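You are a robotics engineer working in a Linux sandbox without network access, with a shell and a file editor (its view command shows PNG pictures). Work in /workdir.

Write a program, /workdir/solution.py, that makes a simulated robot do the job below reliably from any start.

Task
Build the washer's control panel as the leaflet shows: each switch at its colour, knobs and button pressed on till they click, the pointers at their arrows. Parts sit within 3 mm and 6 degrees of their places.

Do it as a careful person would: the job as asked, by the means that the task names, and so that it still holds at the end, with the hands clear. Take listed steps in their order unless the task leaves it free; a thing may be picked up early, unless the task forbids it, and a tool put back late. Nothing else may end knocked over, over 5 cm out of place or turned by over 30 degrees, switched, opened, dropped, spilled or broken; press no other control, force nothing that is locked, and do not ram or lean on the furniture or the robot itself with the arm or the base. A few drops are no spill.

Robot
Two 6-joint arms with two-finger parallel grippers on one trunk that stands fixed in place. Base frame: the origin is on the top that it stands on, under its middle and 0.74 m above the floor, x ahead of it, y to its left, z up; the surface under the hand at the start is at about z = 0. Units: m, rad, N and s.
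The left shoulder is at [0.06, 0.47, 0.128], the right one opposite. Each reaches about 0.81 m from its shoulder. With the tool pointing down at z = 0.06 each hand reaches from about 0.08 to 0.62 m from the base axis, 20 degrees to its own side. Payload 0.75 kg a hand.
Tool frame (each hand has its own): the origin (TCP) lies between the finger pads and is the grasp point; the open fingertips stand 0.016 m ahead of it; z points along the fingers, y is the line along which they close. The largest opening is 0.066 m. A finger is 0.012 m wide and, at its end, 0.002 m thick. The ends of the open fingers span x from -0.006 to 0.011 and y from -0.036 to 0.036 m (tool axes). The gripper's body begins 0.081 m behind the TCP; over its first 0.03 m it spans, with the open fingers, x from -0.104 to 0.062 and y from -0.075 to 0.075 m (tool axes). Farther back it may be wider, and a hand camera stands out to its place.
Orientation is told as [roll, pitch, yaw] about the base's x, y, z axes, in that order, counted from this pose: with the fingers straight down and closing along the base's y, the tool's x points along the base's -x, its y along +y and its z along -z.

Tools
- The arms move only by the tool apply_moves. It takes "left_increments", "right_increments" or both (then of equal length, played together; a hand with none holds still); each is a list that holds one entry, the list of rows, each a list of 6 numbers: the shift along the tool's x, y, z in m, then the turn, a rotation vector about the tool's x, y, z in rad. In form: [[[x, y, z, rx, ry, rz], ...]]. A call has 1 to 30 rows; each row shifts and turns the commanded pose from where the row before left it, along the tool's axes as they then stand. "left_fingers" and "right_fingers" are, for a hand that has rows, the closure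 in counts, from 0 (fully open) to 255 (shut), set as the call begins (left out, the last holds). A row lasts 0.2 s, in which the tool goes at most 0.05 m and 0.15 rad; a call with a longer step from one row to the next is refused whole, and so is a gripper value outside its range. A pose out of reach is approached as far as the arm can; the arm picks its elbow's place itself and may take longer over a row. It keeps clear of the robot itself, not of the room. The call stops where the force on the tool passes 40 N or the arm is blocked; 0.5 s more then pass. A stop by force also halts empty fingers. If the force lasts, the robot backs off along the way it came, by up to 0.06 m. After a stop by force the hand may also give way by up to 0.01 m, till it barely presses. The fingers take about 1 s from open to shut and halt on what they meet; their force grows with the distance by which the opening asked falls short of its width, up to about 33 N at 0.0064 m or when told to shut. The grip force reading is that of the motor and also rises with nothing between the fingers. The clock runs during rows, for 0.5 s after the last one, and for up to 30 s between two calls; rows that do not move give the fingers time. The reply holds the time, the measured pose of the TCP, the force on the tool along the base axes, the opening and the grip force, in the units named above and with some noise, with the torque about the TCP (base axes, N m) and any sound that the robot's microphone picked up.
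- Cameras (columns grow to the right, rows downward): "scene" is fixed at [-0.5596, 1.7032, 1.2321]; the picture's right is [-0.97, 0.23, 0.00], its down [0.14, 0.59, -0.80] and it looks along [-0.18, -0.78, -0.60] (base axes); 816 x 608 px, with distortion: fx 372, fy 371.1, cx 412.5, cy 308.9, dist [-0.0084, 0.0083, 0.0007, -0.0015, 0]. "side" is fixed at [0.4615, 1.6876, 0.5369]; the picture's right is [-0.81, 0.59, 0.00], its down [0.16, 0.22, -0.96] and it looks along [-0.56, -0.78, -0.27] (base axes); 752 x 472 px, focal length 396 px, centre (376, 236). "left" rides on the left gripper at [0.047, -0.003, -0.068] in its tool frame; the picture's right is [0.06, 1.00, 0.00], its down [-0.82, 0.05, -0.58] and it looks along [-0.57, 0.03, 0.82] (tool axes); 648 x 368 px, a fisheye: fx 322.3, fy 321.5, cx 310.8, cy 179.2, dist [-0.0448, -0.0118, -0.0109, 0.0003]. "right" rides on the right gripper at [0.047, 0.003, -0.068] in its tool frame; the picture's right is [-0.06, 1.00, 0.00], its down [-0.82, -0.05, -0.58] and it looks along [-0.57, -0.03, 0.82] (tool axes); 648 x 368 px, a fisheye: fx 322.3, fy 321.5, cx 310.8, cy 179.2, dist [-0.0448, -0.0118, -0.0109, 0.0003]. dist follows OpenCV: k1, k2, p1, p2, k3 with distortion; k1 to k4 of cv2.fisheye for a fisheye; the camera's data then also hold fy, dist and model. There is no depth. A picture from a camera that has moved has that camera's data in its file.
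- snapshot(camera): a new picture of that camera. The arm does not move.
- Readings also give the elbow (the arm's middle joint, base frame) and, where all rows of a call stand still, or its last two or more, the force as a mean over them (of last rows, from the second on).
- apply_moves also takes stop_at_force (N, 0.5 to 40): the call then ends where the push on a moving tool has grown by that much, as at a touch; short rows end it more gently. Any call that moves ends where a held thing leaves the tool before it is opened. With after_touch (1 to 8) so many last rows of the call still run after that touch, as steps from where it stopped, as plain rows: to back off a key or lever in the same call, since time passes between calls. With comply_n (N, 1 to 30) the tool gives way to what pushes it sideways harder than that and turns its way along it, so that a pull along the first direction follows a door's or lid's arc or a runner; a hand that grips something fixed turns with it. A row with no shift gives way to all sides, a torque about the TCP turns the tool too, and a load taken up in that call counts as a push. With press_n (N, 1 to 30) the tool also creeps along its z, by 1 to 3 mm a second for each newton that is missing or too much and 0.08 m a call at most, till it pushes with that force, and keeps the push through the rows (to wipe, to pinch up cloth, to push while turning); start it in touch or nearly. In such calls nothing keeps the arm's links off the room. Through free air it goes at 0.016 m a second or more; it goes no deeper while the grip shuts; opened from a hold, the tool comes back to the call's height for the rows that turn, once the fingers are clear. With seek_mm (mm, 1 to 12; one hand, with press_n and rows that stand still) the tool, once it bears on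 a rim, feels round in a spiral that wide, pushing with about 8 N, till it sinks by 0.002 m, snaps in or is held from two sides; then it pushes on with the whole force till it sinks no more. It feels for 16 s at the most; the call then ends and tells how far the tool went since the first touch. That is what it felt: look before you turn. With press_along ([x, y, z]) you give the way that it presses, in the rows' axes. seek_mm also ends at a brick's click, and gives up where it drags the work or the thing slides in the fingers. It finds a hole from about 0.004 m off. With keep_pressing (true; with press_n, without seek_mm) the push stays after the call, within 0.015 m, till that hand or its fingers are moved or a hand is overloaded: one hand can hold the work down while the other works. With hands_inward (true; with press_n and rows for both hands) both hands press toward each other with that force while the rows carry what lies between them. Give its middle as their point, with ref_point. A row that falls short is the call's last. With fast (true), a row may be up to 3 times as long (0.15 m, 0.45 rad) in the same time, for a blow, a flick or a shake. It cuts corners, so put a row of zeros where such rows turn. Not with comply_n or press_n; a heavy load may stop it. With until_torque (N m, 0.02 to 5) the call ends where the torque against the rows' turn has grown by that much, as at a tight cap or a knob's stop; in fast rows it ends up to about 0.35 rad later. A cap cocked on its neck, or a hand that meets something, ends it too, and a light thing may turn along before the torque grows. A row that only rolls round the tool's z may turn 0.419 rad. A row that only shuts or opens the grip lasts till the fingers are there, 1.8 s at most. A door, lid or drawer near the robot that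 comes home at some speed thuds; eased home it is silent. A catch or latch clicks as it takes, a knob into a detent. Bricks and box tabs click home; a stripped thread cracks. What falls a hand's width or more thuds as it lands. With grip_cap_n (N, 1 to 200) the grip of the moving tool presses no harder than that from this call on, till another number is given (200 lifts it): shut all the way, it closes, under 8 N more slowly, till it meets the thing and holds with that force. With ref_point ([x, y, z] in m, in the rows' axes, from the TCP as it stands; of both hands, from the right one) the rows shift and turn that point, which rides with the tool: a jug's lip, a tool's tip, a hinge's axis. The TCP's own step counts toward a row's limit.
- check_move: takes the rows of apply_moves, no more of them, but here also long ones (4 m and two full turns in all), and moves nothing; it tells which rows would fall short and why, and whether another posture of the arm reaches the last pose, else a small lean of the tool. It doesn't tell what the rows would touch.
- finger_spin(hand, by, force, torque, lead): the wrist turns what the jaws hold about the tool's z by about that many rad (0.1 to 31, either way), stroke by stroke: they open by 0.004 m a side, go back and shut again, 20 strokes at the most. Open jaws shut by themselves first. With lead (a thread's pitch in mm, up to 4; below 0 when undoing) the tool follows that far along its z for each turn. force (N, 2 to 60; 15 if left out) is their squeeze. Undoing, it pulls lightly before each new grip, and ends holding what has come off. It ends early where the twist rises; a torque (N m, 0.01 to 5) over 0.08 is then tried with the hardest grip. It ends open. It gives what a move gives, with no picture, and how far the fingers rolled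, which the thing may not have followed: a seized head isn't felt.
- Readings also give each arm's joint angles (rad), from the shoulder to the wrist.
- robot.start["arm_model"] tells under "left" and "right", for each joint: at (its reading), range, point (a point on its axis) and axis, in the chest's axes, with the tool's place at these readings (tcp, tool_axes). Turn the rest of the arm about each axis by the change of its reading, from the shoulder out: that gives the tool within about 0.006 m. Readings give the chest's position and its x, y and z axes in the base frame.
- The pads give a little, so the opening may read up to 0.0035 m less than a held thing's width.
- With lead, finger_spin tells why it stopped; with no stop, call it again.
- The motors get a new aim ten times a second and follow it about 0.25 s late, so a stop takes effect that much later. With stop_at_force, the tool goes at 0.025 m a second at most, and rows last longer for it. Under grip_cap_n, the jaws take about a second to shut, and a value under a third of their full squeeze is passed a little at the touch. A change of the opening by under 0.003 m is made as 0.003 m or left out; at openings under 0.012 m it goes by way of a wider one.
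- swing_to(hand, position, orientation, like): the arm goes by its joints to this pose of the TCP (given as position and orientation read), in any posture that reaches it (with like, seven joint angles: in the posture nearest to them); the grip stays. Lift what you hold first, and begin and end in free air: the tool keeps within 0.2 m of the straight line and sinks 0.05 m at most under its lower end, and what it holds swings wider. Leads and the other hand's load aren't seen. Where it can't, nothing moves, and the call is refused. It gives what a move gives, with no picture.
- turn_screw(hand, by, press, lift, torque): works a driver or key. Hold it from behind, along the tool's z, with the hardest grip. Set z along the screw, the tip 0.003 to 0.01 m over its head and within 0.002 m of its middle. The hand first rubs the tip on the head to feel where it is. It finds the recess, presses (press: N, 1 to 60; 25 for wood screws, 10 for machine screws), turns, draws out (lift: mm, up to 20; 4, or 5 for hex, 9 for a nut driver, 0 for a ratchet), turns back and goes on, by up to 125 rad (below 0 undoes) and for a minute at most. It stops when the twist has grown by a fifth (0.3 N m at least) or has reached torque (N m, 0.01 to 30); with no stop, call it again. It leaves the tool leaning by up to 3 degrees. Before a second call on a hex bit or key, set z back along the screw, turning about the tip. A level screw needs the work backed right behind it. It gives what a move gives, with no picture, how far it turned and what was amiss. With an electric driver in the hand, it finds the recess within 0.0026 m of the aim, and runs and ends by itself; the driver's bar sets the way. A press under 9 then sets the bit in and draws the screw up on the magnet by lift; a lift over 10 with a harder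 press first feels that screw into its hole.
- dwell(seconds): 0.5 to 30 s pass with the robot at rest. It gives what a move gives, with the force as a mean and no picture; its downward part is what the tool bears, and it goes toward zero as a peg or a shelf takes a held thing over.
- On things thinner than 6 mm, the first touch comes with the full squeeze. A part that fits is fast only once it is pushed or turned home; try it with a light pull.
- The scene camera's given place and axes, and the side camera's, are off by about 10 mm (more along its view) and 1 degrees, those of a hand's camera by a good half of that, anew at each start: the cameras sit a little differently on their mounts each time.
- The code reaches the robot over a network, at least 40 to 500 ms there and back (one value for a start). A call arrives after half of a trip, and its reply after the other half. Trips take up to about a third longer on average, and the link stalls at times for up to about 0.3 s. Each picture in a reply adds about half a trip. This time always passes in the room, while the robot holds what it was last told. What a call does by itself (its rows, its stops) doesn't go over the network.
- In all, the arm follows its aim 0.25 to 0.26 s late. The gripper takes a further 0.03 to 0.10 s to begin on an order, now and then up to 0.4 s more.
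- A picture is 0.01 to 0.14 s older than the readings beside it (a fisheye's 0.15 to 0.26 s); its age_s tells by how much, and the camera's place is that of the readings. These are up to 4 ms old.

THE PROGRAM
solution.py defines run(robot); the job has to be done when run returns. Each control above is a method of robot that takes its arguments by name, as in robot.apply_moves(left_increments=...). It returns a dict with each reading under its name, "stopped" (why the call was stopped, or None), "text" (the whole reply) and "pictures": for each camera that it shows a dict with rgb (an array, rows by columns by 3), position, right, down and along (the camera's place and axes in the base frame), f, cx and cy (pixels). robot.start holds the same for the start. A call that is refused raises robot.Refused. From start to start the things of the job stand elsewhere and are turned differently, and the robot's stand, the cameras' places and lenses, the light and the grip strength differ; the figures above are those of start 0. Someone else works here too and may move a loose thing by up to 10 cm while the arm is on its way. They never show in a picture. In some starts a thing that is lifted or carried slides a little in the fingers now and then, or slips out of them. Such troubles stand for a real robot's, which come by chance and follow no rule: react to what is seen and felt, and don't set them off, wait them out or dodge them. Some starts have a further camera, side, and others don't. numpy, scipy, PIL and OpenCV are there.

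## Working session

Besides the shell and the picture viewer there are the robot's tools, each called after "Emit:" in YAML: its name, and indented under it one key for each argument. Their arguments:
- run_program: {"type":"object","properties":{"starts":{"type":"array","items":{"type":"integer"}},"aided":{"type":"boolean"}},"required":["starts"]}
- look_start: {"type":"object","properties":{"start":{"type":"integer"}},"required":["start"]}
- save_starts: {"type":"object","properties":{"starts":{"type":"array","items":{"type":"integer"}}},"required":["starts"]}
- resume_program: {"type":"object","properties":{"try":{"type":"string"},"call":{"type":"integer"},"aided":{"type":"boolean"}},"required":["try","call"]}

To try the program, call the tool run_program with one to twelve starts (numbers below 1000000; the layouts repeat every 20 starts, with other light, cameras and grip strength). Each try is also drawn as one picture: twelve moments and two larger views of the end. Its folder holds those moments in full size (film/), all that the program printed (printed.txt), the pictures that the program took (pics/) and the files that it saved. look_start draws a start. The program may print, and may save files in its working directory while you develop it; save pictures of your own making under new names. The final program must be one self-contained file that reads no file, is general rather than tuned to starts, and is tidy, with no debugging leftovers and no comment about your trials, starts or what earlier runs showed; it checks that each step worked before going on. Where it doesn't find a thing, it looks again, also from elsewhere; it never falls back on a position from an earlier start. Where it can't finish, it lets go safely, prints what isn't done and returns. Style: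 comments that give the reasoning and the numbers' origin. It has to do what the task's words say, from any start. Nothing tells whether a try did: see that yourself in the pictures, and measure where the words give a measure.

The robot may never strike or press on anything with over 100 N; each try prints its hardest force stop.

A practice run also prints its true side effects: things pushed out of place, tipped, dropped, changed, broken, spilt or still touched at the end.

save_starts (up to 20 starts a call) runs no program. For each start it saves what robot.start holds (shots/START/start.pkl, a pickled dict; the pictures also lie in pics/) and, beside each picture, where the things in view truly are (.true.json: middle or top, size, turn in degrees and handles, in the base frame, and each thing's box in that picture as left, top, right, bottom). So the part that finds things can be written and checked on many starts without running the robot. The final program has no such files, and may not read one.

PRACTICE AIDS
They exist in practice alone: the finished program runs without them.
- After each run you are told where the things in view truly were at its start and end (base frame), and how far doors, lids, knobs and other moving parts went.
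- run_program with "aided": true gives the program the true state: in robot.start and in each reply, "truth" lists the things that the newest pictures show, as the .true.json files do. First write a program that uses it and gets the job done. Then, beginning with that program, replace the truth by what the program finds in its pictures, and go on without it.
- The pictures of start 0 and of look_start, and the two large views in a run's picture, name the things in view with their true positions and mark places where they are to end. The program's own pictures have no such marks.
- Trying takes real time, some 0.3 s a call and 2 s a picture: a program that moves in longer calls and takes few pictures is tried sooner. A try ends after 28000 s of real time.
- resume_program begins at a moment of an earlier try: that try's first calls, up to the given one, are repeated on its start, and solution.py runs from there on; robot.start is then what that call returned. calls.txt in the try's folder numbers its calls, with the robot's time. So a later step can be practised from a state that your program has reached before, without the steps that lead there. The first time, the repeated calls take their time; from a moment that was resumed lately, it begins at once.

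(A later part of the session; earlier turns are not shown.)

```bash
cd /workdir && cat src/50_arm.py src/60_hand.py
```

```text
# ---------------------------------------------------------------------------
# Arms
# ---------------------------------------------------------------------------

# The readings list seven joints, of which the third is a dummy.
JOINTS = [0, 1, 3, 4, 5, 6]
# Each joint is a spring (N m / rad) that has to be wound up by so much (rad, backward and
# forward) before friction lets the joint go. Both are measured on slow moves in free air.
STIFFNESS = np.array([80, 125, 220, 30, 100, 8.0])
WIND_BACK = np.array([-3.5, -18, -8, -3, -3.5, -3]) * 1e-3
WIND_FORTH = np.array([3.5, 11, 7, 3, 3.5, 3]) * 1e-3
WRIST = np.array([0, 0, -0.2])
OPENING = 0.066
DOWN = np.diag([-1.0, 1, -1])


class Trouble(Exception):
    """A step didn't work; the text says what went wrong."""


class Chain:
    """An arm's kinematics, from robot.start["arm_model"]."""

    def __init__(self, model, chest):
        self.at = np.array(model["at"])[JOINTS]
        self.limits = np.array(model["range"])[JOINTS]
        self.points = carry(chest, model["point"])[JOINTS]
        self.axes = unit(np.array(model["axis"])[JOINTS] @ chest[:3, :3].T)
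        self.tool = chest @ frame(model["tcp"], rot(rotvec(np.transpose(model["tool_axes"]))))
        self.shoulder = self.points[1]

    def forward(self, joints):
        """The tool's pose, and its motion (base axes) for a turn of each joint."""
        turns = rot(self.axes * (joints - self.at)[:, None])
        link, axes, points = np.eye(4), [], []
        for axis, point, turn in zip(self.axes, self.points, turns):
            axes.append(link[:3, :3] @ axis)
            points.append(carry(link, point))
            link = link @ frame(point - turn @ point, turn)
        tool = link @ self.tool
        return tool, np.vstack([np.cross(axes, tool[:3, 3] - points).T, np.transpose(axes)])

    def refine(self, pose, joints):
        """The joint angles near the given ones that put the tool at a pose, or None."""
        for _ in range(30):
            tool, jacobian = self.forward(joints)
            error = np.r_[pose[:3, 3] - tool[:3, 3], rotvec(pose[:3, :3] @ tool[:3, :3].T)]
            if np.abs(error).max() < 1e-6:
                return joints
            step = np.linalg.solve(jacobian.T @ jacobian + 1e-6 * np.eye(6), jacobian.T @ error)
            joints = joints + step / max(1, np.abs(step).max() / 0.5)
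        return None

    def solve(self, pose):
        """The joint angles for a pose with the elbow up and the wrist bent down, or None."""
        now, wanted = carry(self.tool, WRIST) - self.shoulder, carry(pose, WRIST) - self.shoulder
        swing = wrap(np.arctan2(wanted[1], wanted[0]) - np.arctan2(now[1], now[0]))
        joints = self.at + [swing * self.axes[0, 2], 0, 0, 0, 0, 0]
        tool, jacobian = self.forward(joints)
        joints[5] += wrap(yaw_of(pose @ frame(axes=tool[:3, :3].T))) * np.sign(jacobian[5, 5])
        joints = self.refine(pose, joints)
        return None if joints is None else wrap(joints)


class Arm:
    """One arm: where its hand truly is, and moves that allow for its soft joints with friction.

    The true joint angles differ from the read ones by constant offsets. All poses that go in
    and out are true ones; only the command is kept in the robot's own terms.
    """

    def __init__(self, robot, side):
        self.robot, self.side = robot, side
        start = robot.start
        chest = frame(start["chest position"], rot(rotvec(np.transpose(start["chest axes"]))))
        self.chain = Chain(start["arm_model"][side], chest)
        self.offsets = np.zeros(6)
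        self.closure = 0
        self.take(start)
        self.command = self.chain.forward(self.joints)[0]

    def take(self, reply):
        def reading(name):
            return np.array(reply[f"{self.side}_{name}"])

        self.reply = reply
        read = frame(reading("position"), Rotation.from_euler("xyz", reading("orientation")).as_matrix() @ DOWN)
        # The pose is given more finely than the joint angles.
        coarse = reading("joint angles")[JOINTS]
        fine = self.chain.refine(read, coarse)
        self.joints = coarse if fine is None or np.abs(fine - coarse).max() > 0.01 else fine
        self.tool = self.pose_at(self.joints)
        self.width = float(reading("gripper_width"))
        # Force and torque are the joints' torques in another guise; this recovers them.
        force = reading("mean force" if f"{self.side}_mean force" in reply else "wrist_force")
        jacobian = self.chain.forward(self.joints)[1]
        at_wrist = jacobian[:3] + np.cross(jacobian[3:].T, read[:3, :3] @ WRIST).T
        self.wound = -np.r_[(force @ at_wrist)[:3], (reading("torque") @ jacobian[3:])[3:]] / STIFFNESS

    def pose_at(self, joints):
        return self.chain.forward(joints + self.offsets)[0]

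    def joints_for(self, pose):
        joints = self.chain.solve(pose)
        if joints is None:
            raise Trouble("a pose is out of reach")
        return wrap(joints - self.offsets)

    def reaches(self, pose, spare=0.0):
        """Whether the arm gets there with some travel left in each joint and some reach to spare."""
        # Upper arm and forearm add up to 0.606 m; the last centimetre is too near full stretch.
        if np.linalg.norm(carry(pose, WRIST) - self.chain.shoulder) > 0.596 - spare:
            return False
        joints = self.chain.solve(pose)
        if joints is None:
            return False
        joints = wrap(joints - self.offsets)
        low, high = self.chain.limits.T
        return bool(np.all((joints > low + 0.1) & (joints < high - 0.1)) and joints[4] > 0.3 and abs(joints[3]) < 1.6)

    def send(self, poses, rest=2, **options):
        """Moves the command through these poses, a row each. Tells whether it ran to its end."""
        rows = []
        for pose in poses:
            rows.append(twist_between(self.command, pose).tolist())
            self.command = pose
        rows += [[0.0] * 6] * rest
        for first in range(0, len(rows), 30):
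            self.take(self.robot.apply_moves(**{f"{self.side}_increments": [rows[first:first + 30]],
                                                f"{self.side}_fingers": self.closure}, **options))
            if self.reply["stopped"]:
                note("stopped", self.side, self.reply["stopped"])  # dev
                break
        # The robot's aim drifts from the sum of the rows, and jumps at a stop. The joints'
        # torques tell where it is, though noisily.
        felt = twist_between(self.command, self.chain.forward(self.joints + self.wound)[0])
        self.command = nudged(self.command, felt if self.reply["stopped"] or "press_n" in options else 0.6 * felt)
        return not self.reply["stopped"]

    def path(self, start, end, step):
        """Poses along a straight line between two sets of joint angles, the wrist turning as they ask."""
        first, last = self.chain.forward(start)[0], self.chain.forward(end)[0]
        count = max(1, np.linalg.norm(last[:3, 3] - first[:3, 3]) / step)
        while True:
            count = int(np.ceil(count))
            poses = [frame(first[:3, 3] + share * (last[:3, 3] - first[:3, 3]),
                           self.chain.forward(start + share * (end - start))[0][:3, :3])
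                     for share in np.linspace(0, 1, count + 1)]
            # A row may turn by 0.15 rad.
            most = max(np.linalg.norm(twist_between(a, b)[3:]) for a, b in zip(poses, poses[1:]))
            if most < 0.14:
                return poses[1:]
            count *= most / 0.135

    def aim(self, joints, step, **options):
        aimed = self.chain.refine(self.command, self.joints)
        return self.send(self.path(self.joints if aimed is None else aimed, joints, step), **options)

    def move(self, pose, step=0.03, push=0.0, **options):
        """Goes straight to a pose, by so much a row, and bears down with so many newtons on top."""
        goal = self.joints_for(pose)
        line = self.path(self.joints, goal, 0.03)
        # On a straight line a joint may turn back near the end; its last direction counts.
        near = self.chain.refine(line[-2], goal) if len(line) > 2 else None
        way = goal - (self.joints if near is None else near)
        lead = WIND_BACK + np.clip(0.5 + way / 2e-3, 0, 1) * (WIND_FORTH - WIND_BACK)
        return self.aim(goal + lead - push * self.chain.forward(goal)[1][2] / STIFFNESS, step, **options)

    def relax(self, **options):
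        """Takes the strain out of the joints where they stand."""
        return self.aim(self.joints + (WIND_BACK + WIND_FORTH) / 2, 0.01, **options)

    def error(self, pose):
        """How far the tool is off a pose: shift and turn in base axes."""
        return np.r_[pose[:3, 3] - self.tool[:3, 3], rotvec(pose[:3, :3] @ self.tool[:3, :3].T)]

    def settle(self, pose, aside=0.6 * MM, height=1.5 * MM, tries=5, step=0.01):
        """Moves to a pose again and again, till the hand stands that near it."""
        for _ in range(tries):
            self.move(pose, step)
            error = self.error(pose)
            if np.hypot(*error[:2]) < aside and abs(error[2]) < height and np.linalg.norm(error[3:]) < 0.7 * DEG:
                break
        note("settled", _ + 1, tw(error))  # dev

    def open_to(self, width):
        """Sets the opening; the fingers take about a second for their whole way."""
        before, self.closure = self.closure, int(np.clip(round(255 * (1 - width / OPENING)), 0, 255))
        self.send([], rest=3 + abs(self.closure - before) // 50)


# ---------------------------------------------------------------------------
# A hand with its camera
# ---------------------------------------------------------------------------

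class Part:
    """A thing on the bench: its shape and, once seen, its pose in the base frame."""

    def __init__(self, name, shape):
        self.name, self.shape = name, shape
        self.pose = None


class View(Image):
    """A picture together with the camera's true pose."""

    def __init__(self, picture, hand):
        super().__init__(picture, hand.balance)
        self.joints, self.tool = hand.joints, hand.tool
        self.base_cam = hand.tool @ inverse(hand.cam_tool)
        self.screens = [(hand.cam_tool, fingers_shape(hand.width), 1 * MM)]

    def fit(self, shape, pose, shift_mm, turn_deg, others=(), reaches=(8, 5, 3, 2, 2), start=None):
        """Fits a shape near a pose in the base frame; the result's place is in that frame too."""
        cam_base = inverse(self.base_cam)
        screens = [(cam_base @ part.pose, part.shape, 1 * MM) for part in others]
        fit = Fit(self, shape, cam_base @ (pose if start is None else start), cam_base @ pose,
                  weights(shift_mm, turn_deg), reaches, screens)
        fit.place = self.base_cam @ fit.pose
        return fit


def viewpoint(target, heading, elevation, distance):
    """The tool pose from which the camera looks at a point: toward a heading and so steeply down."""
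    # With the tool upright the camera looks 55 degrees down, toward the tool's -x.
    axes = rot(Z * heading) @ rot(Y * (elevation - 55 * DEG)) @ DOWN
    return frame(target - axes @ (distance * np.array([-0.57, 0, 0.82]) + [0.047, 0, -0.068]), axes)


class Hand(Arm):
    def __init__(self, robot, side):
        super().__init__(robot, side)
        picture = robot.start["pictures"][side]
        axes = rot(rotvec(np.transpose([picture["right"], picture["down"], picture["along"]])))
        self.cam_tool = inverse(frame(picture["position"], axes)) @ self.tool
        self.balance = 1.0
        self.sightings = []

    def look(self):
        return View(self.robot.snapshot(camera=self.side)["pictures"][self.side], self)

    def tune_camera(self):
        """Finds the colour cast from the bench's wood, and the camera's seat from the fingers' outline."""
        picture = self.robot.snapshot(camera=self.side)["pictures"][self.side]
        view = View(picture, self)
        pixels = np.mgrid[5:view.rgb.shape[1]:6, 5:view.rgb.shape[0]:6].reshape(2, -1).T.astype(float)
        colours = view.sample(pixels[view.clear(0.3 * view.lens.rays(pixels))])
        colours = colours[colours.sum(1) > 0.6 * np.median(colours.sum(1))]
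        warmth = (colours[:, 0] - colours[:, 2]) / (colours.sum(1) + 30)
        # Under white light the wood's red, green and blue stand as 1.12 to 1 to 0.81.
        self.balance = 140 * np.array([1.12, 1, 0.81]) / np.median(colours[warmth > np.percentile(warmth, 40)], axis=0)
        image, fingers = Image(picture, self.balance), fingers_shape(self.width)
        fits = [Fit(image, fingers, nudged(self.cam_tool, np.r_[x, y, 0, 0, 0, 0] * MM), self.cam_tool,
                    weights(4.5, 0.5), (24, 16, 8, 4, 2, 2)) for x in (-5, 0, 5) for y in (-5, 0, 5)]
        best = max(fits, key=lambda fit: fit.size)
        note("fingers", self.side, best.match, tw(twist_between(self.cam_tool, best.pose)), self.balance * 100)  # dev
        self.cam_tool = self.seat = best.pose

    def sight(self, view, fit, rest):
        """Keeps a sighting of the chassis for calibration; rest tells apart the places where it has lain."""
        # The readings' noise adds 0.25 mm and 0.08 degrees to what the picture leaves open.
        spread = np.linalg.inv(fit.information + weights(30, 10)) + np.linalg.inv(weights(0.25, 0.08))
        self.sightings.append((view.joints, fit.pose, np.linalg.cholesky(np.linalg.inv(spread)).T, rest))

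    def calibrate(self):
        """Finds the joint offsets and the camera's seat with which the chassis lies still and flat."""
        guesses = {rest: self.pose_at(joints) @ inverse(self.cam_tool) @ pose
                   for joints, pose, _, rest in self.sightings}
        # Likely sizes of the offsets and of the seat's error; then the scale of a chassis pose.
        scale = np.r_[np.array([1, 0.7, 0.7, 3, 3, 3]) * DEG, np.full(3, 0.5 * MM), np.full(3, 0.35 * DEG),
                      np.tile([10 * MM, 10 * MM, 0.3 * MM, 3 * DEG], len(guesses))]

        def misfit(unknowns):
            values = unknowns * scale
            self.offsets, self.cam_tool = values[:6], nudged(self.seat, values[6:12])
            places = {rest: upright(np.r_[guess[:2, 3] + change[:2], change[2]], yaw_of(guess) + change[3])
                      for (rest, guess), change in zip(guesses.items(), values[12:].reshape(-1, 4))}
            errors = []
            for joints, pose, whiten, rest in self.sightings:
                error = whiten @ twist_between(pose, self.cam_tool @ inverse(self.pose_at(joints)) @ places[rest])
                errors.append(error / (1 + error @ error / 30) ** 0.25)
            return np.concatenate([*errors, unknowns[:12], unknowns[14::4]])

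        start = np.zeros(len(scale))
        start[:6] = self.offsets / scale[:6]
        result = least_squares(misfit, start, max_nfev=12)
        misfit(result.x)
        self.tool = self.pose_at(self.joints)
        note("calibrated", self.side, len(self.sightings), "cost", result.cost, self.offsets / DEG, tw(twist_between(self.seat, self.cam_tool)))  # dev
```

Emit:
run_program:
  starts: [16,36,56]
  aided: true

```text
start 16: the program ran to its end; ended at 740 s after 446 calls; force stops 2, the hardest at 40 N; side effects: none; picture: runs/005_start16/film.png
truly, at the start (base frame, m): panel chassis middle [0.234, 0.022, 0.021], turned -12.0 degrees; blue switch middle [0.372, 0.36, 0.026], turned -78.0 degrees; red switch middle [0.307, 0.274, 0.026], turned -30.0 degrees; black switch middle [0.38, 0.24, 0.026], turned -82.0 degrees; yellow switch middle [0.235, 0.263, 0.026], turned -126.0 degrees; green switch middle [0.285, 0.188, 0.026], turned 77.0 degrees; printed fascia middle [0.409, -0.429, 0.025], turned -154.0 degrees; small knob middle [0.22, -0.244, 0.014], turned -50.0 degrees; small knob middle [0.273, -0.3, 0.014], turned -18.0 degrees; large knob middle [0.37, -0.137, 0.01], turned -48.0 degrees; small knob middle [0.385, -0.255, 0.014], turned -29.0 degrees; start button middle [0.441, -0.284, 0.012], turned -89.0 degrees; beige knob tray middle [0.33, -0.331, 0.007], turned -89.0 degrees; panel leaflet middle [0.592, -0.01, 0.133], turned -90.0 degrees; beige switch tray middle [0.311, 0.295, 0.006], turned -86.0 degrees
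truly, at the end (base frame, m): panel chassis middle [0.234, 0.021, 0.021], turned -13.0 degrees; blue switch middle [0.137, 0.048, 0.029], turned -12.0 degrees; red switch middle [0.188, 0.036, 0.029], turned -13.0 degrees; black switch middle [0.243, 0.024, 0.029], turned -13.0 degrees; yellow switch middle [0.296, 0.013, 0.033], turned -15.0 degrees; green switch middle [0.34, 0.003, 0.033], turned -14.0 degrees; printed fascia middle [0.234, 0.022, 0.048], turned -12.0 degrees; small knob middle [0.136, 0.043, 0.048], turned -12.0 degrees; small knob middle [0.192, 0.049, 0.05], turned -12.0 degrees; large knob middle [0.248, 0.035, 0.056], turned -11.0 degrees; small knob middle [0.299, 0.012, 0.058], turned -16.0 degrees; start button middle [0.34, 0.018, 0.051], turned -44.0 degrees; beige knob tray middle [0.33, -0.331, 0.007], turned -89.0 degrees; beige switch tray middle [0.311, 0.295, 0.006], turned -86.0 degrees; panel leaflet middle [0.592, -0.01, 0.133], turned -90.0 degrees; blue tape gun middle [0.111, 0.694, 0.029], turned 10.0 degrees
 -3. ] 27.80
[395 654]   z 11.00 6 [ 1.34  0.22 12.    0.03 -0.37  0.07] [ -5.7 -13.4   5.8] 27.80
[396 656]   z 11.00 10 [ 1.68 -0.   11.59  0.03 -0.36  0.08] [ 6.1 13.3 17. ] 27.80
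[397 658]   z 10.60 14 [ 1.65  0.06 10.94  0.14 -0.13  0.09] [ 6.1  9.3 20.5] 27.80
[398 659]   z 9.90 18 [ 1.45 -0.65  9.47 -0.03 -0.13  0.09] [ 2.9  4.3 21.5] 28.00
[399 661]   z 8.50 22 [ 2.12 -1.71  3.85 -0.72 -0.13  0.11] [ 3.7  5.1 26.1] 27.80
[400 662]   z 2.90 26 [ 2.34 -2.27 -1.95 -0.72 -0.24 -0.14] [ 8.1 12.2 23.2] 27.20
[407 673] SEATED yellow 0.15 [2.51 3.25 0.54 0.47 0.56 0.  ] truth (array([ 0.41,  5.4 , 40.  , -3.  ]), 30)
[410 678] button hover 0.86 59.58 [ 5.66 -1.55  0.    0.08  0.11 -0.02]
[413 684] settled 2 [ 0.58 -0.62 -0.15 -0.07  0.11 -0.17]
[414 684] at grasp 0.73 55.81 [ 0.34 -0.57  0.95 -0.    0.05 -0.09]
[415 686] closed 21.00 32.60 [ 0.65 -0.43  0.12  0.16  0.23 -0.11]
[417 689] held 0.92 40.21 [-1.26  0.11  0.06  0.94  0.25  0.03] sigma [0.16 0.18 0.48 2.58 1.58 2.99]
[421 697] held 0.62 30.16 [-0.05 -0.39  0.39 -0.16 -2.27  0.  ]
[421 697] fascia 0.70 92.25 [ 0.54  0.33  0.07 -0.   -0.04  0.04]
[426 704] settled 5 [-0.08  0.06 -0.2   0.05  0.13  0.12]
[427 707]   z 14 0 [-0.24 -0.51 12.39 -0.14  0.28  0.42] [ -9.1 -14.2  -0.9] 20.80
[428 709]   z 11 0 [-0.42  1.46 11.1   0.27 -0.25 -0.14] [ 3.6  6.2 -0.2] 20.80
[429 711]   z 8 0 [-0.72  2.   10.31  0.78 -0.02 -0.06] [ 7.2 13.5  8.7] 20.80
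[430 712]   z 5 0 [-0.92  0.83 10.44  0.49  0.1   0.05] [-3.8 -1.9  3.4] 20.80
[431 714]   z 2 0 [-0.3   1.65  9.93  0.67 -0.19 -0.23] [2.6 8.  7.7] 20.80
[432 715]   z 8.90 3 [-0.52 -1.56  6.25 -0.31 -0.13  0.35] [-12.3 -17.6  -1.9] 20.80
[433 717]   z 5.20 6 [-0.56  1.01  3.32  0.1  -0.13 -0.04] [-4.7 -6.1  7. ] 20.80
[434 718]   z 2.30 10 [-0.45  1.35  2.52  0.1  -0.13 -0.03] [ 3.2  6.  10. ] 20.60
[435 720]   z 1.50 14 [-0.61  1.67  1.37  0.5  -0.18  0.1 ] [ 9.6 17.9 17.4] 20.60
[436 722]   z 0.40 18 [-1.05  0.65 -0.87  0.1  -0.18  0.34] [-6.2 -8.1 18.5] 20.60
[437 724]   z -1.90 22 [-1.49 -0.3  -4.57 -0.53 -0.13  0.29] [-5.  -5.6 24.6] 19.80
[438 725] stopped right stopped in row 3 (right hand): the force on the tool passed its limit at 40 N (the readings are from after the stop); the commanded pose is now the measured one
[438 725]   z -5.60 26 [-1.76 -0.14 -4.12 -0.13 -0.24  0.25] [1.6 4.  5.4] 19.60
[441 732] SOUND heard: thud
[445 736] SEATED green 0.00 [-0.  0. -0. -0. -0.  0.] truth (array([ -4.04,  20.92,  43.  , -31.  ]), 2)
real 1214.8517167568207

start 36: the program ran to its end; ended at 674 s after 445 calls; force stops 2, the hardest at 47 N; side effects: none; picture: runs/005_start36/film.png
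truly, at the start (base frame, m): panel chassis middle [0.234, 0.022, 0.021], turned -12.0 degrees; blue switch middle [0.372, 0.36, 0.026], turned -78.0 degrees; red switch middle [0.307, 0.274, 0.026], turned -30.0 degrees; black switch middle [0.38, 0.24, 0.026], turned -82.0 degrees; yellow switch middle [0.235, 0.263, 0.026], turned -126.0 degrees; green switch middle [0.285, 0.188, 0.026], turned 77.0 degrees; printed fascia middle [0.409, -0.429, 0.025], turned -154.0 degrees; small knob middle [0.22, -0.244, 0.014], turned -50.0 degrees; small knob middle [0.273, -0.3, 0.014], turned -18.0 degrees; large knob middle [0.37, -0.137, 0.01], turned -48.0 degrees; small knob middle [0.385, -0.255, 0.014], turned -29.0 degrees; start button middle [0.441, -0.284, 0.012], turned -89.0 degrees; beige knob tray middle [0.33, -0.331, 0.007], turned -89.0 degrees; panel leaflet middle [0.592, -0.01, 0.133], turned -90.0 degrees; beige switch tray middle [0.311, 0.295, 0.006], turned -86.0 degrees
truly, at the end (base frame, m): panel chassis middle [0.234, 0.022, 0.021], turned -12.0 degrees; blue switch middle [0.184, 0.217, 0.021], turned -17.0 degrees; red switch middle [0.201, 0.028, 0.037], turned -20.0 degrees; black switch middle [0.243, 0.025, 0.029], turned -13.0 degrees; yellow switch middle [0.297, 0.013, 0.029], turned -12.0 degrees; green switch middle [0.385, 0.243, 0.014], turned 29.0 degrees; printed fascia middle [0.253, 0.089, 0.03], turned -12.0 degrees; small knob middle [0.137, 0.048, 0.022], turned -15.0 degrees; small knob middle [0.198, 0.045, 0.051], turned 43.0 degrees; large knob middle [0.196, -0.081, 0.01], turned -34.0 degrees; small knob middle [0.291, -0.022, 0.017], turned -27.0 degrees; start button middle [0.339, 0.001, 0.018], turned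 -9.0 degrees; beige knob tray middle [0.33, -0.331, 0.007], turned -89.0 degrees; beige switch tray middle [0.307, 0.295, 0.006], turned -87.0 degrees; panel leaflet middle [0.592, -0.01, 0.133], turned -90.0 degrees; blue tape gun middle [0.111, 0.694, 0.029], turned 10.0 degrees
0.81 18.89 -0.33 -0.33 -0.22] [ -7.4 -15.6   1.7] 28.20
[396 599]   z 17.90 10 [ 0.3  -0.45 18.74 -0.19 -0.09  0.14] [ 1.3  2.7 11.3] 28.20
[397 601]   z 17.70 14 [ 0.4  -1.58 17.65 -0.19 -0.09  0.15] [ 7.9 11.  18.8] 28.20
[398 602]   z 16.60 18 [-0.76 -4.43 -0.64 -2.19  0.2   0.17] [-5.4 -9.5 10.6] 27.50
[399 604]   z -1.60 22 [-0.61 -6.2  -8.13 -1.56  0.22  0.24] [ 1.2  5.7 23.8] 25.90
[400 606] stopped right stopped in row 7 (right hand): the force on the tool passed its limit at 47 N (the readings are from after the stop); the commanded pose is now the measured one
[400 606]   z -9.10 26 [-0.37 -5.93 -8.88 -1.47 -0.36 -0.09] [-0.2  0.5  1.6] 25.60
[407 615] SEATED yellow 0.12 [-1.29 -0.88 -1.15 -0.74 -0.45 -0.1 ] truth (array([  1.9 , -31.19,   7.  , -15.  ]), 180)
[410 620] button hover 0.88 60.40 [ 5.89 -1.37  0.62  0.02  0.05  0.05]
[412 624] settled 1 [-0.6   0.45  0.21 -0.17 -0.01  0.05]
[413 624] at grasp 0.82 62.37 [-0.02 -0.4   0.68  0.03  0.03  0.21]
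[414 626] closed 21.10 24.30 [-0.8   0.64  0.71 -0.17  0.1   0.04]
[416 628] held 0.93 45.28 [ 0.16 -0.18  0.43  0.87  0.17 -0.06] sigma [0.15 0.16 0.47 2.44 1.44 2.96]
[420 636] held 0.61 30.54 [ 0.02 -0.24  0.89 -0.44 -0.09 -0.03]
[420 636] fascia 0.37 53.75 [-1.69  0.45 -0.35  0.    0.01 -0.1 ]
[425 642] settled 5 [ 0.68  0.21  1.54  0.3   0.02 -0.18]
[426 643]   z 14 0 [-0.55 -0.69 10.2  -0.    0.15  0.06] [10.  17.7  0.7] 21.10
[427 645]   z 11 0 [-0.66 -0.53 12.56 -0.15 -0.27 -0.2 ] [-10.5 -17.7  -3.2] 21.10
[428 647]   z 8 0 [-0.14  0.95  9.56  0.36  0.03 -0.13] [2.7 4.2 4.3] 21.10
[429 648]   z 5 0 [-0.78  0.13  4.32 -0.16 -0.08  0.02] [-4.5 -6.6 -0.1] 21.10
[430 649]   z 2 0 [ 0.15  0.3   3.23  0.07 -0.08 -0.01] [3.1 6.2 2. ] 21.10
[431 651]   z 2.20 3 [-1.   -1.17 -2.   -0.22  0.16 -0.  ] [4.  5.7 3.7] 21.10
[432 653]   z -3.00 6 [ -0.95  -1.72 -11.62  -0.84   0.46  -0.02] [-12.  -15.8   4.3] 21.10
[433 654]   z -12.60 10 [ -0.95  -0.88 -12.26  -0.44   0.05   0.03] [ 5.  13.  14.7] 21.10
[434 656]   z -13.30 14 [ -0.87  -0.53 -12.42  -0.04  -0.06   0.07] [ 5.3 10.5 16.9] 21.10
[435 657]   z -13.40 18 [ -0.77  -0.13 -12.6   -0.09  -0.16   0.64] [-12.5 -17.8  17.9] 21.10
[436 659]   z -13.60 22 [ -0.89   0.47 -13.25  -0.31  -0.4    0.56] [-15.7 -20.2  24.1] 21.10
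[437 660]   z -14.30 26 [ -0.94   0.9  -13.45  -0.19  -0.74   0.63] [ 4.4 12.5 26.7] 21.40
[444 670] SEATED green 0.32 [-1.21  0.21 -0.78 -0.24 -0.75 -0.03] truth (array([-0.93,  1.29,  6.  ,  3.  ]), 24)
real 1119.1489400863647

start 56: the program ran to its end; ended at 689 s after 450 calls; force stops 0; side effects: none; picture: runs/005_start56/film.png
truly, at the start (base frame, m): panel chassis middle [0.234, 0.022, 0.021], turned -12.0 degrees; blue switch middle [0.372, 0.36, 0.026], turned -78.0 degrees; red switch middle [0.307, 0.274, 0.026], turned -30.0 degrees; black switch middle [0.38, 0.24, 0.026], turned -82.0 degrees; yellow switch middle [0.235, 0.263, 0.026], turned -126.0 degrees; green switch middle [0.285, 0.188, 0.026], turned 77.0 degrees; printed fascia middle [0.409, -0.428, 0.025], turned -154.0 degrees; small knob middle [0.22, -0.244, 0.014], turned -50.0 degrees; small knob middle [0.274, -0.3, 0.014], turned -18.0 degrees; large knob middle [0.37, -0.136, 0.01], turned -48.0 degrees; small knob middle [0.385, -0.255, 0.014], turned -29.0 degrees; start button middle [0.441, -0.284, 0.012], turned -89.0 degrees; panel leaflet middle [0.592, -0.01, 0.133], turned -90.0 degrees; beige knob tray middle [0.33, -0.33, 0.007], turned -89.0 degrees; beige switch tray middle [0.311, 0.295, 0.006], turned -86.0 degrees
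truly, at the end (base frame, m): panel chassis middle [0.234, 0.022, 0.021], turned -12.0 degrees; blue switch middle [0.135, 0.035, 0.031], turned -13.0 degrees; red switch middle [0.188, 0.037, 0.029], turned -12.0 degrees; black switch middle [0.243, 0.025, 0.029], turned -12.0 degrees; yellow switch middle [0.305, 0.011, 0.021], turned -161.0 degrees; green switch middle [0.34, 0.003, 0.029], turned -12.0 degrees; printed fascia middle [0.248, 0.086, 0.031], turned -12.0 degrees; small knob middle [0.134, 0.046, 0.049], turned -9.0 degrees; small knob middle [0.187, 0.032, 0.048], turned -13.0 degrees; large knob middle [0.218, -0.083, 0.01], turned -41.0 degrees; small knob middle [0.294, -0.047, 0.015], turned 79.0 degrees; start button middle [0.339, -0.002, 0.046], turned -14.0 degrees; beige knob tray middle [0.33, -0.33, 0.007], turned -89.0 degrees; beige switch tray middle [0.311, 0.295, 0.006], turned -86.0 degrees; panel leaflet middle [0.592, -0.01, 0.133], turned -90.0 degrees; blue tape gun middle [0.111, 0.694, 0.029], turned 10.0 degrees
0
[396 605]   z 2 0 [ 4.5   5.1  18.56  2.06 -0.94 -0.17] [ 6.2  9.5 16.3] 28.00
[397 607]   z 17.60 3 [ 0.25  0.23 22.25  0.54 -0.16  0.08] [ -5.7 -10.6  -2.1] 28.00
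[398 608]   z 21.30 6 [ 0.73 -0.37 18.78 -0.43  0.05 -0.09] [ -7.9 -16.    3.5] 28.00
[399 610]   z 17.80 10 [ 0.85  0.05 18.64 -0.02 -0.12 -0.17] [ 8.1 13.2 14.9] 28.00
[400 611]   z 17.60 14 [ 2.17 -1.3  17.43  0.09 -0.62  0.06] [ 6.1 10.3 17.4] 28.00
[401 613]   z 16.40 18 [11.6  -7.58  1.69 -2.33 -1.   -0.96] [ -2.  -14.4   8.6] 27.70
[402 615]   z 0.70 22 [23.09 -9.69 -9.9  -1.44 -1.02 -2.03] [15.5  9.8 18.5] 27.70
[403 617]   z -10.90 26 [ 25.59 -10.02 -12.42  -0.64  -1.    -2.06] [15.5 11.4 32.6] 27.40
[410 627] SEATED yellow 0.15 [-1.77 -1.93 -1.01  0.21  1.06 -0.9 ] truth (array([ 24.28, -16.21,   8.  ,   5.  ]), 93)
[413 632] button hover 0.84 56.88 [ 5.58 -1.    0.58  0.03  0.05 -0.15]
[417 639] settled 3 [-0.69  0.27  0.58  0.04 -0.01  0.04]
[418 639] at grasp 0.74 55.24 [-0.19 -0.37  0.92  0.01  0.06  0.06]
[419 641] closed 21.00 27.80 [-0.28  0.56  0.58 -0.02 -0.01  0.21]
[421 643] held 0.90 40.98 [ 0.34  0.09  0.15  0.58 -0.65  0.04] sigma [0.15 0.15 0.57 2.56 1.42 2.98]
[425 651] held 0.59 27.54 [ 0.13 -0.34  0.94 -0.5  -0.3  -0.07]
[425 651] fascia 0.43 31.40 [-0.07  0.23 -0.29 -0.    0.05 -0.53]
[430 657] settled 5 [ 0.04 -0.6  -5.95 -0.5   0.25  0.25]
[431 659]   z 14 0 [ 0.1   2.55 22.37  0.93 -0.4   0.08] [ 7.  11.  14.5] 21.00
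[432 660]   z 11 0 [ 0.08  2.76 22.26  0.98 -0.45  0.2 ] [ 6.1  9.5 11.6] 21.00
[433 661]   z 8 0 [-0.68  4.36 22.1   1.63 -0.24 -0.08] [ 5.5 10.6 11.4] 21.00
[434 663]   z 5 0 [ 0.86  4.29 18.79  1.84 -0.96  0.34] [2.5 4.9 4.7] 21.00
[435 664]   z 2 0 [ 0.56  0.44 11.63  0.7  -0.27  0.14] [-7.  -9.2  0.7] 21.00
[436 665]   z 10.60 3 [ 0.28  0.56 11.37  0.31 -0.16 -0.07] [ -9.6 -16.8   0.7] 21.00
[437 667]   z 10.40 6 [ 0.02  0.57 10.16  0.3  -0.15  0.11] [-5.7 -8.4  7.9] 21.00
[437 669] SOUND heard: snap
[438 669]   z 9.20 10 [ 0.79  0.92  9.55 -0.1  -0.21  0.07] [-7.5 -9.9 11.6] 21.00
[439 670]   z 8.60 14 [ 0.66  0.93  9.63  0.02 -0.16  0.08] [10.3 19.  17.3] 21.00
[440 672]   z 8.60 18 [ 0.45  0.78  9.11  0.42 -0.79  0.12] [10.1 16.5 21.8] 21.00
[441 674]   z 8.10 22 [ 0.32 -2.44 -2.6  -1.49 -0.2   0.43] [-7.5 -7.4 17.8] 21.00
[442 675]   z -3.60 26 [ 0.84 -3.18 -7.13 -1.03 -0.47  0.51] [11.  18.9 31.4] 19.30
[449 685] SEATED green 0.22 [ 0.11  1.75  0.11 -0.15  0.62 -0.01] truth (array([-0.3 , -1.64, 38.  , -2.  ]), 0)
real 1148.9359316825867
```

```bash
cd /workdir && cut -c1-170 runs/005_start16/printed.txt | head -150
```

```text
[3 4] fingers left 0.99 [ 1.73  2.55 -7.28  0.23  0.14 -0.41] [116.56 132.   145.4 ]
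[5 8] view 0 0.90 404.17
[5 8] calibrated left 1 cost 0.21 [ 0.   -0.05 -0.05 -1.57 -1.08 -0.  ] [-0.    0.   -0.    0.02  0.01 -0.  ]
[7 12] view -50 0.92 389.07
[7 12] calibrated left 2 cost 2.32 [ 0.    0.32 -0.4  -1.41 -1.11  1.42] [0.3  0.12 0.05 0.17 0.15 0.02]
[9 16] view -120 0.71 385.64
[9 16] calibrated left 3 cost 6.68 [-0.   -0.16  0.2  -1.85 -1.19  1.47] [ 0.25  0.1   0.   -0.21  0.16  0.02]
[11 22] view 0 0.92 531.76
[11 22] calibrated left 4 cost 8.55 [ 0.   -0.04 -0.02 -1.74 -1.07  1.31] [ 0.35 -0.09 -0.09 -0.2   0.08  0.02]
[13 25] view 0 0.87 390.02
[13 25] calibrated left 5 cost 11.84 [ 0.   -0.09  0.13 -1.74 -1.15  1.28] [ 0.28 -0.05  0.2  -0.14  0.07  0.02]
[15 28] view 50 0.91 510.39
[15 28] calibrated left 6 cost 14.87 [ 0.   -0.03  0.04 -1.75 -1.06  1.32] [ 0.21  0.01  0.34 -0.09  0.06  0.02]
[17 31] view 120 0.86 448.51
[17 31] calibrated left 7 cost 17.26 [ 0.    0.06 -0.06 -1.79 -0.96  1.32] [ 0.09 -0.05  0.43 -0.09  0.13  0.02]
[19 34] view 165 0.86 451.88
[19 34] calibrated left 8 cost 18.64 [ 0.    0.06 -0.05 -1.82 -0.96  1.4 ] [ 0.03 -0.07  0.5  -0.12  0.14  0.02]
[19 34] chassis [ 6.54  5.1  -0.08 -0.13  0.05  0.06]
[21 41] blue hover 0.29 34.69 [-2.89 -2.   -0.29 -0.   -0.12  1.42]
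[25 45] blue hover 0.29 35.09 [-3.08 -1.75 -0.48  0.02 -0.04  0.65]
[29 50] blue hover 0.19 22.58 [ 2.02 -1.9  -3.37 -0.01 -0.22  0.29]
[37 64] settled 5 [ -6.45   1.82 -14.15   0.71   2.45   0.08]
[38 64] at grasp 0.16 20.07 [1.13 0.38 1.04 0.03 0.05 0.42]
[39 66] closed 16.00 33.10 [ -7.85   1.82 -15.47   0.72   2.68   0.36]
[41 69] held 0.25 27.89 [-1.59 -0.11 -0.59  1.95 -0.98  1.5 ] sigma [0.23 0.52 0.47 0.89 0.43 0.88]
[44 76] held 0.24 22.60 [-0.38 -0.18 -0.48 -1.21  0.86  2.9 ]
[44 76] chassis 0.83 207.70 [ 0.65 -0.36 -0.32 -0.01 -0.29 -0.07]
[49 83] settled 5 [ 0.04 -0.09 -1.08 -0.06  0.01 -0.05]
[50 85]   z 8 0 [ 0.78 -1.71 10.34 -0.54 -0.22 -0.2 ] [ 1.2 -9.6 13.8] 7.40
[51 86]   z 5 0 [ 0.69 -1.9  10.45 -0.65 -0.2  -0.2 ] [-1.8  3.3  4. ] 7.40
[52 88]   z 2 0 [ 1.51 -2.99  9.96 -0.81 -0.47  0.19] [ 0.9 -5.7 12.2] 7.40
[53 89]   z -1 0 [ 1.21 -4.87  9.62 -1.27 -0.53 -0.22] [-0.9 -2.4 10.3] 7.60
[54 91]   z -1 4 [ 1.19 -5.61  9.46 -1.61 -0.55 -0.35] [-1.2 -7.4 16.6] 7.60
[59 100] SEATED blue 0.88 [-0.47  0.29 -0.1   0.52  1.22 -0.09] truth (array([ 0.6 ,  0.27,  7.  , -1.  ]), 0)
[62 105] red hover 0.30 37.22 [ 3.2  -0.81  0.38 -0.02  0.33 -0.08]
[66 109] red hover 0.29 35.39 [ 3.19 -0.85  0.56  0.01  0.29 -0.07]
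[70 114] red hover 0.32 38.60 [3.05 0.28 0.35 0.01 0.4  0.15]
[76 126] settled 3 [ 0.34 -0.07  0.23 -0.15 -0.11 -0.18]
[77 126] at grasp 0.27 33.59 [-0.06  0.59  0.51  0.02  0.54  0.37]
[78 128] closed 22.80 32.90 [ 0.35 -0.41  0.45 -0.07 -0.3  -0.07]
[80 130] held 0.77 84.58 [-0.01 -0.58  0.01  0.14  2.13  0.04] sigma [0.13 0.13 0.24 0.26 0.25 0.36]
[83 136] held 0.75 81.41 [-0.1   0.    0.25 -0.08  0.1  -0.19]
[83 136] chassis 0.80 258.30 [-0.08  0.08 -0.17  0.02  0.03  0.01]
[84 138] settled 1 [-0.1  -0.2   1.23 -0.17  0.08 -0.13]
[85 139]   z 8 0 [ 0.14  0.04  8.86  0.26  0.01 -0.5 ] [-1.5  0.4  3.7] 22.80
[86 141]   z 5 0 [-0.42 -0.13  5.17 -0.27 -0.08 -0.31] [ 0.9 -2.9  4.4] 22.80
[87 142]   z 2 0 [-0.19 -0.51  2.46 -0.11  0.03  0.09] [-6.  14.6  1.2] 22.80
[88 144]   z -1 0 [-0.07 -0.6   2.26 -0.16  0.04 -0.14] [-1.6  2.4 10.7] 22.80
[89 145]   z -1 4 [ 0.01 -0.64  2.18 -0.4  -0.24 -0.05] [ 1.9 -3.2 15.5] 22.80
[94 153] SEATED red 0.86 [-0.79 -0.2   1.38  0.46  0.88 -0.06] truth (array([ 0.09, -1.07,  7.  ,  0.  ]), 0)
[97 158] black hover 0.33 39.49 [-3.91 -1.4   0.89 -0.04 -0.2  -0.51]
[101 163] black hover 0.35 41.95 [-3.8  -1.2   0.72  0.01 -0.2   0.52]
[105 167] black hover 0.35 40.92 [-3.86 -1.17  1.07  0.03 -0.19  0.94]
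[113 182] settled 5 [ -4.67   1.04 -10.     0.78   1.43  -0.11]
[114 182] at grasp 0.14 18.33 [ 0.77  0.05 -0.1   0.06 -0.06 -0.79]
[115 184] closed 7.60 32.40 [ -4.28   1.95 -11.51   0.77   1.55  -0.06]
[117 187] held 0.24 20.34 [ 0.22  0.75 -0.42  0.41 -0.64 -2.93] sigma [0.39 0.62 1.11 0.98 0.69 1.62]
[120 193] held 0.40 33.73 [ 0.05 -0.97  0.5  -1.57  1.06 -3.09]
[120 193] chassis 0.89 151.94 [ 0.1   0.03 -0.08  0.02 -0.03  0.01]
[125 199] settled 5 [-0.15  0.94 -2.88  0.26  0.27 -0.07]
[126 201]   z 8 0 [ 0.8  -1.53 13.69 -0.37 -0.34  0.07] [ 0.3 -2.1  9.1] 7.60
[127 202]   z 5 0 [ 0.39 -3.15 12.82 -0.89 -0.27 -0.12] [ 3.  -9.5 12.4] 7.60
[128 204]   z 2 0 [ 0.5  -3.45 12.75 -0.98 -0.56 -0.24] [-0.5 -2.5  8.2] 7.60
[129 205]   z -1 0 [ 0.76 -4.86 12.6  -1.23 -0.93 -0.49] [ 2.5 -7.3  4.8] 7.60
[130 206]   z -1 4 [ 1.3  -6.34 10.26 -1.86 -1.11  0.05] [-0.9  0.   7.4] 7.60
[135 216] SEATED black 0.86 [-0.06  0.03  0.29  0.01  1.06 -0.02] truth (array([ 0.39, -1.37,  7.  ,  0.  ]), 0)
[138 221] yellow hover 0.37 44.78 [-0.16  2.5   1.71 -0.09 -0.01  0.49]
[142 225] yellow hover 0.39 47.78 [ 0.26  2.49  2.22 -0.14 -0.03  0.87]
[146 230] yellow hover 0.38 46.68 [ 0.35  2.55  2.   -0.14  0.02  0.27]
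[150 239] settled 1 [-0.93  0.17  0.83 -0.29 -0.07 -0.42]
[151 239] at grasp 0.30 38.75 [ 0.79  0.31 -0.51 -0.02  0.12  0.57]
[152 241] closed 22.80 33.30 [-0.73 -0.11  1.02 -0.39 -0.01 -0.14]
[154 244] held 0.23 25.09 [ 0.65  0.28 -1.33 -0.29  1.07 -0.11] sigma [0.62 0.3  0.78 0.54 1.6  0.92]
[158 254] held 0.25 27.00 [ 0.47 -0.66  0.06 -0.99 -0.81  0.49]
[158 254] chassis 0.70 201.03 [-0.65 -0.37  0.5  -0.1   0.25  0.06]
[160 258] settled 2 [-0.13  0.17 -0.29 -0.02 -0.22  0.12]
[161 260]   z 8 0 [-0.37 -0.33  8.61 -0.05  0.05 -0.02] [ 3.8 -7.9  8.5] 22.80
[162 261]   z 5 0 [ 0.45 -1.08  8.58 -0.18 -0.29  0.14] [ 3.8 -8.2  9.1] 22.80
[163 262]   z 2 0 [ 1.27 -2.51  8.6  -0.69 -0.44 -0.04] [ 4.5 -8.8  8.1] 22.80
[164 264]   z -1 0 [ 1.4  -2.74  8.7  -0.81 -0.44 -0.03] [ 0.7 -2.2  6.8] 22.80
[165 265]   z -1 4 [ 2.62 -3.4   8.23 -1.01 -1.06 -0.  ] [ 4.7 -9.3 16.3] 22.80
[170 274] SEATED yellow 0.30 [-1.    0.89 -0.2  -0.37 -2.45 -0.27] truth (array([-4.93, -5.08, 15.  , -2.  ]), 0)
[173 279] green hover 0.17 21.14 [-0.27  0.94  0.38 -0.05 -0.13 -0.72]
[177 283] green hover 0.44 52.68 [ 0.06 -4.49  1.96 -0.14 -0.15  0.92]
[181 288] green hover 0.42 51.07 [ 0.36 -4.24  2.45 -0.11 -0.06  0.96]
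[185 297] settled 1 [ 0.62 -0.42 -0.86  0.16  0.03  0.  ]
[186 297] at grasp 0.27 36.10 [-1.2  -0.56 -0.39  0.07  0.07  2.13]
[187 299] closed 22.80 33.20 [ 0.83 -0.81  0.65  0.03 -0.06 -0.22]
[189 302] held 0.29 28.91 [0.13 2.31 0.7  2.52 0.19 0.97] sigma [0.58 0.36 1.22 0.7  1.25 1.45]
[192 308] held 0.43 42.79 [-0.23 -0.2   0.91  0.19 -0.23 -1.84]
[192 308] chassis 0.54 177.57 [-0.17  0.16  0.31 -0.05  0.24 -0.06]
[197 315] settled 5 [-0.49  0.74 -4.49  0.37  0.23  0.07]
[198 316]   z 8 0 [ 1.2  -1.43 15.23 -0.44 -0.47  0.04] [ 5.8 -9.5 13.1] 22.80
[199 318]   z 5 0 [ 2.46 -2.21 15.   -0.81 -0.97  0.13] [  7.  -10.8   9.5] 22.80
[200 319]   z 2 0 [ 2.87 -2.48 15.11 -0.87 -1.08  0.01] [ 0.  -1.   3.9] 22.80
[201 321]   z -1 0 [ 3.63 -2.95 14.93 -1.11 -1.24  0.  ] [ 0.9  0.1 11.4] 22.80
[202 323]   z -1 4 [ 3.77 -3.76 14.47 -1.53 -1.51  0.21] [ 4.2 -7.7 17.9] 22.80
[207 331] SEATED green 0.17 [-0.5  -0.04  0.03 -0.52 -0.65 -1.48] truth (array([ 7.95, -5.11, 15.  ,  0.  ]), 0)
[211 342] fingers right 0.98 [ 1.38  1.04 -1.49  0.31  0.11 -0.33] [ 98.1  117.38 133.02]
[213 345] view 0 0.66 232.06
[213 345] calibrated right 1 cost 0.24 [ 0.    0.03  0.04 -1.87  0.87  0.02] [-0.    0.    0.   -0.03 -0.01 -0.  ]
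[215 349] view -50 0.65 387.49
[215 349] calibrated right 2 cost 2.17 [ 0.   -0.02  0.09 -2.17  0.85 -0.3 ] [-0.06  0.01 -0.05  0.4   0.04  0.  ]
[217 353] view -120 0.52 318.94
[219 359] view 0 0.58 217.88
[219 359] calibrated right 3 cost 5.08 [-0.   -0.09  0.24 -2.16  0.59 -0.31] [-0.01 -0.14 -0.1   0.32  0.05  0.  ]
[221 362] view 0 0.64 235.88
[221 362] calibrated right 4 cost 7.89 [ 0.   -0.04  0.12 -2.18  0.86 -0.17] [ 0.02 -0.08 -0.29  0.36  0.09  0.  ]
[223 365] view 50 0.65 358.21
[223 365] calibrated right 5 cost 9.23 [ 0.   -0.09  0.19 -2.11  0.76 -0.27] [ 0.1  -0.13 -0.39  0.21  0.07  0.  ]
[225 369] view 120 0.56 319.11
[225 369] calibrated right 6 cost 10.88 [-0.   -0.05  0.12 -2.16  0.88 -0.14] [ 0.1  -0.13 -0.35  0.31  0.13  0.  ]
[225 369] chassis [ 3.23 -3.2   0.15  0.28 -0.03 -1.3 ]
[228 380] fascia hover 0.91 177.66 [ 4.3   3.28 -1.34 -0.07  0.47 -0.91]
[231 387] settled 2 [ 0.13 -0.53 -0.05  0.18 -0.11 -0.29]
[232 387] at grasp 0.78 131.83 [ 1.69 -0.05  0.08 -0.04  0.07  1.17]
[233 389] closed 5.20 33.20 [-0.37 -0.63 -0.54  0.18  0.02 -0.23]
[235 392] held 0.73 99.01 [ 0.06 -0.27 -0.55 -0.08 -0.16 -1.17] sigma [0.19 0.16 0.38 0.43 0.23 0.06]
[239 402] held 0.65 87.71 [-1.94  0.17  0.7   1.06 -0.39  0.24]
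[239 402] chassis 0.98 16.40 [-0.    0.45  0.   -0.   -0.    0.17]
[244 409] settled 5 [-0.31 -0.23  0.62  0.01  0.2  -0.2 ]
[245 411]   z 17 0 [-0.08 -0.05 14.43  0.04 -0.02  0.12] [ 3.2 11.3  5.1] 5.20
[246 412]   z 14 0 [-0.37 -0.17 15.23  0.05 -0.03 -0.05] [-2.8 -6.2 -1.2] 5.20
[247 414]   z 11 0 [-0.73  1.33 14.11  0.33 -0.08  0.18] [-0.4  1.4  5.6] 5.20
[248 415]   z 8 0 [-0.85  1.57 13.59  0.5  -0.14  0.19] [1.2 5.1 5.8] 5.20
[249 417]   z 5 0 [-1.38  2.64 10.51  0.74 -0.14  0.2 ] [ 5.8 17.5 11.7] 5.20
[250 418]   z 2 0 [-1.06  1.17  7.22  0.45 -0.08  0.12] [4.1 8.4 4.5] 5.20
[251 419]   z -1 0 [-1.16  1.21  4.74  0.67  0.27  0.19] [ 4.9 14.4 10.4] 5.20
[252 421]   z -1 3 [-1.07  1.23  4.64  0.67  0.27  0.19] [0.2 1.2 8.9] 5.20
[258 429] SEATED fascia 0.81 [-0.32  1.74  5.06 -1.06 -1.39 -0.02] truth (array([-0.44,  1.58, 38.51,  1.  ]), 2)
[261 434] small knob hover 0.75 64.83 [ 2.08 -4.1   0.38  0.04 -0.02 -0.23]
[265 441] settled 3 [-0.35 -0.5  -0.37 -0.03  0.04  0.41]
[266 441] at grasp 0.64 60.72 [ 0.13 -0.22 -0.   -0.04  0.06 -0.35]
[267 444] closed 27.80 32.70 [-0.23 -0.4  -0.15 -0.11 -0.04  0.23]
[269 446] held 0.60 43.79 [-0.56  0.04  0.46 -0.16  0.25  0.14] sigma [0.14 0.28 0.42 0.98 0.62 1.1 ]
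[273 454] held 0.41 29.63 [-0.05 -0.22 -0.01 -0.59  0.   -0.08]
[273 454] fascia 0.85 163.49 [ 0.59 -1.17 -0.97  0.    0.01  0.25]
[276 459] settled 3 [ 0.27 -0.44  0.7  -0.03 -0.19  0.08]
[277 461]   z 14 0 [ 1.49  0.34 14.01  0.09 -0.2   0.27] [0.5 2.2 0. ] 27.80
[278 463]   z 11 0 [-0.26  0.11 11.95  0.1  -0.2  -0.12] [ 0.6 -1.7  2.6] 27.80
[279 464]   z 8 0 [-0.34  0.33 11.58  0.15  0.32  0.36] [ 1.6  9.4 13.3] 27.80
[280 466]   z 5 0 [-0.25  2.05 10.65  0.95  0.03  0.49] [2.3 9.8 7.8] 27.80
[281 467]   z 2 0 [-0.37  2.97 10.12  1.19  0.2  -0.07] [ 0.3 14.2  9.9] 27.80
[282 469]   z 9.10 3 [ 1.51  1.99 16.37  0.67 -0.21  0.04] [ -2.4 -17.9  -3.4] 27.80
[283 471]   z 15.40 6 [ 0.08 -0.22  7.98 -0.53  0.03  0.07] [ -0.9 -11.2   1.2] 27.80
[284 472]   z 7.00 10 [-0.1   1.06  6.93  0.1   0.03  0.09] [ 1.8 16.8 14.8] 27.80
[285 474]   z 5.90 14 [-0.02  0.86  6.72  0.28 -0.08 -0.31] [ 2.5 17.6 16.3] 27.80
[285 476] SOUND heard: snap
[286 476]   z 5.70 18 [-0.15 -2.7  -0.39 -0.58 -0.3  -0.17] [-1.3 -0.2 20. ] 28.00
[287 478]   z -1.40 22 [-0.27 -2.89 -8.02 -1.28 -0.18  0.37] [-1.8 -8.2 25.3] 27.80
```

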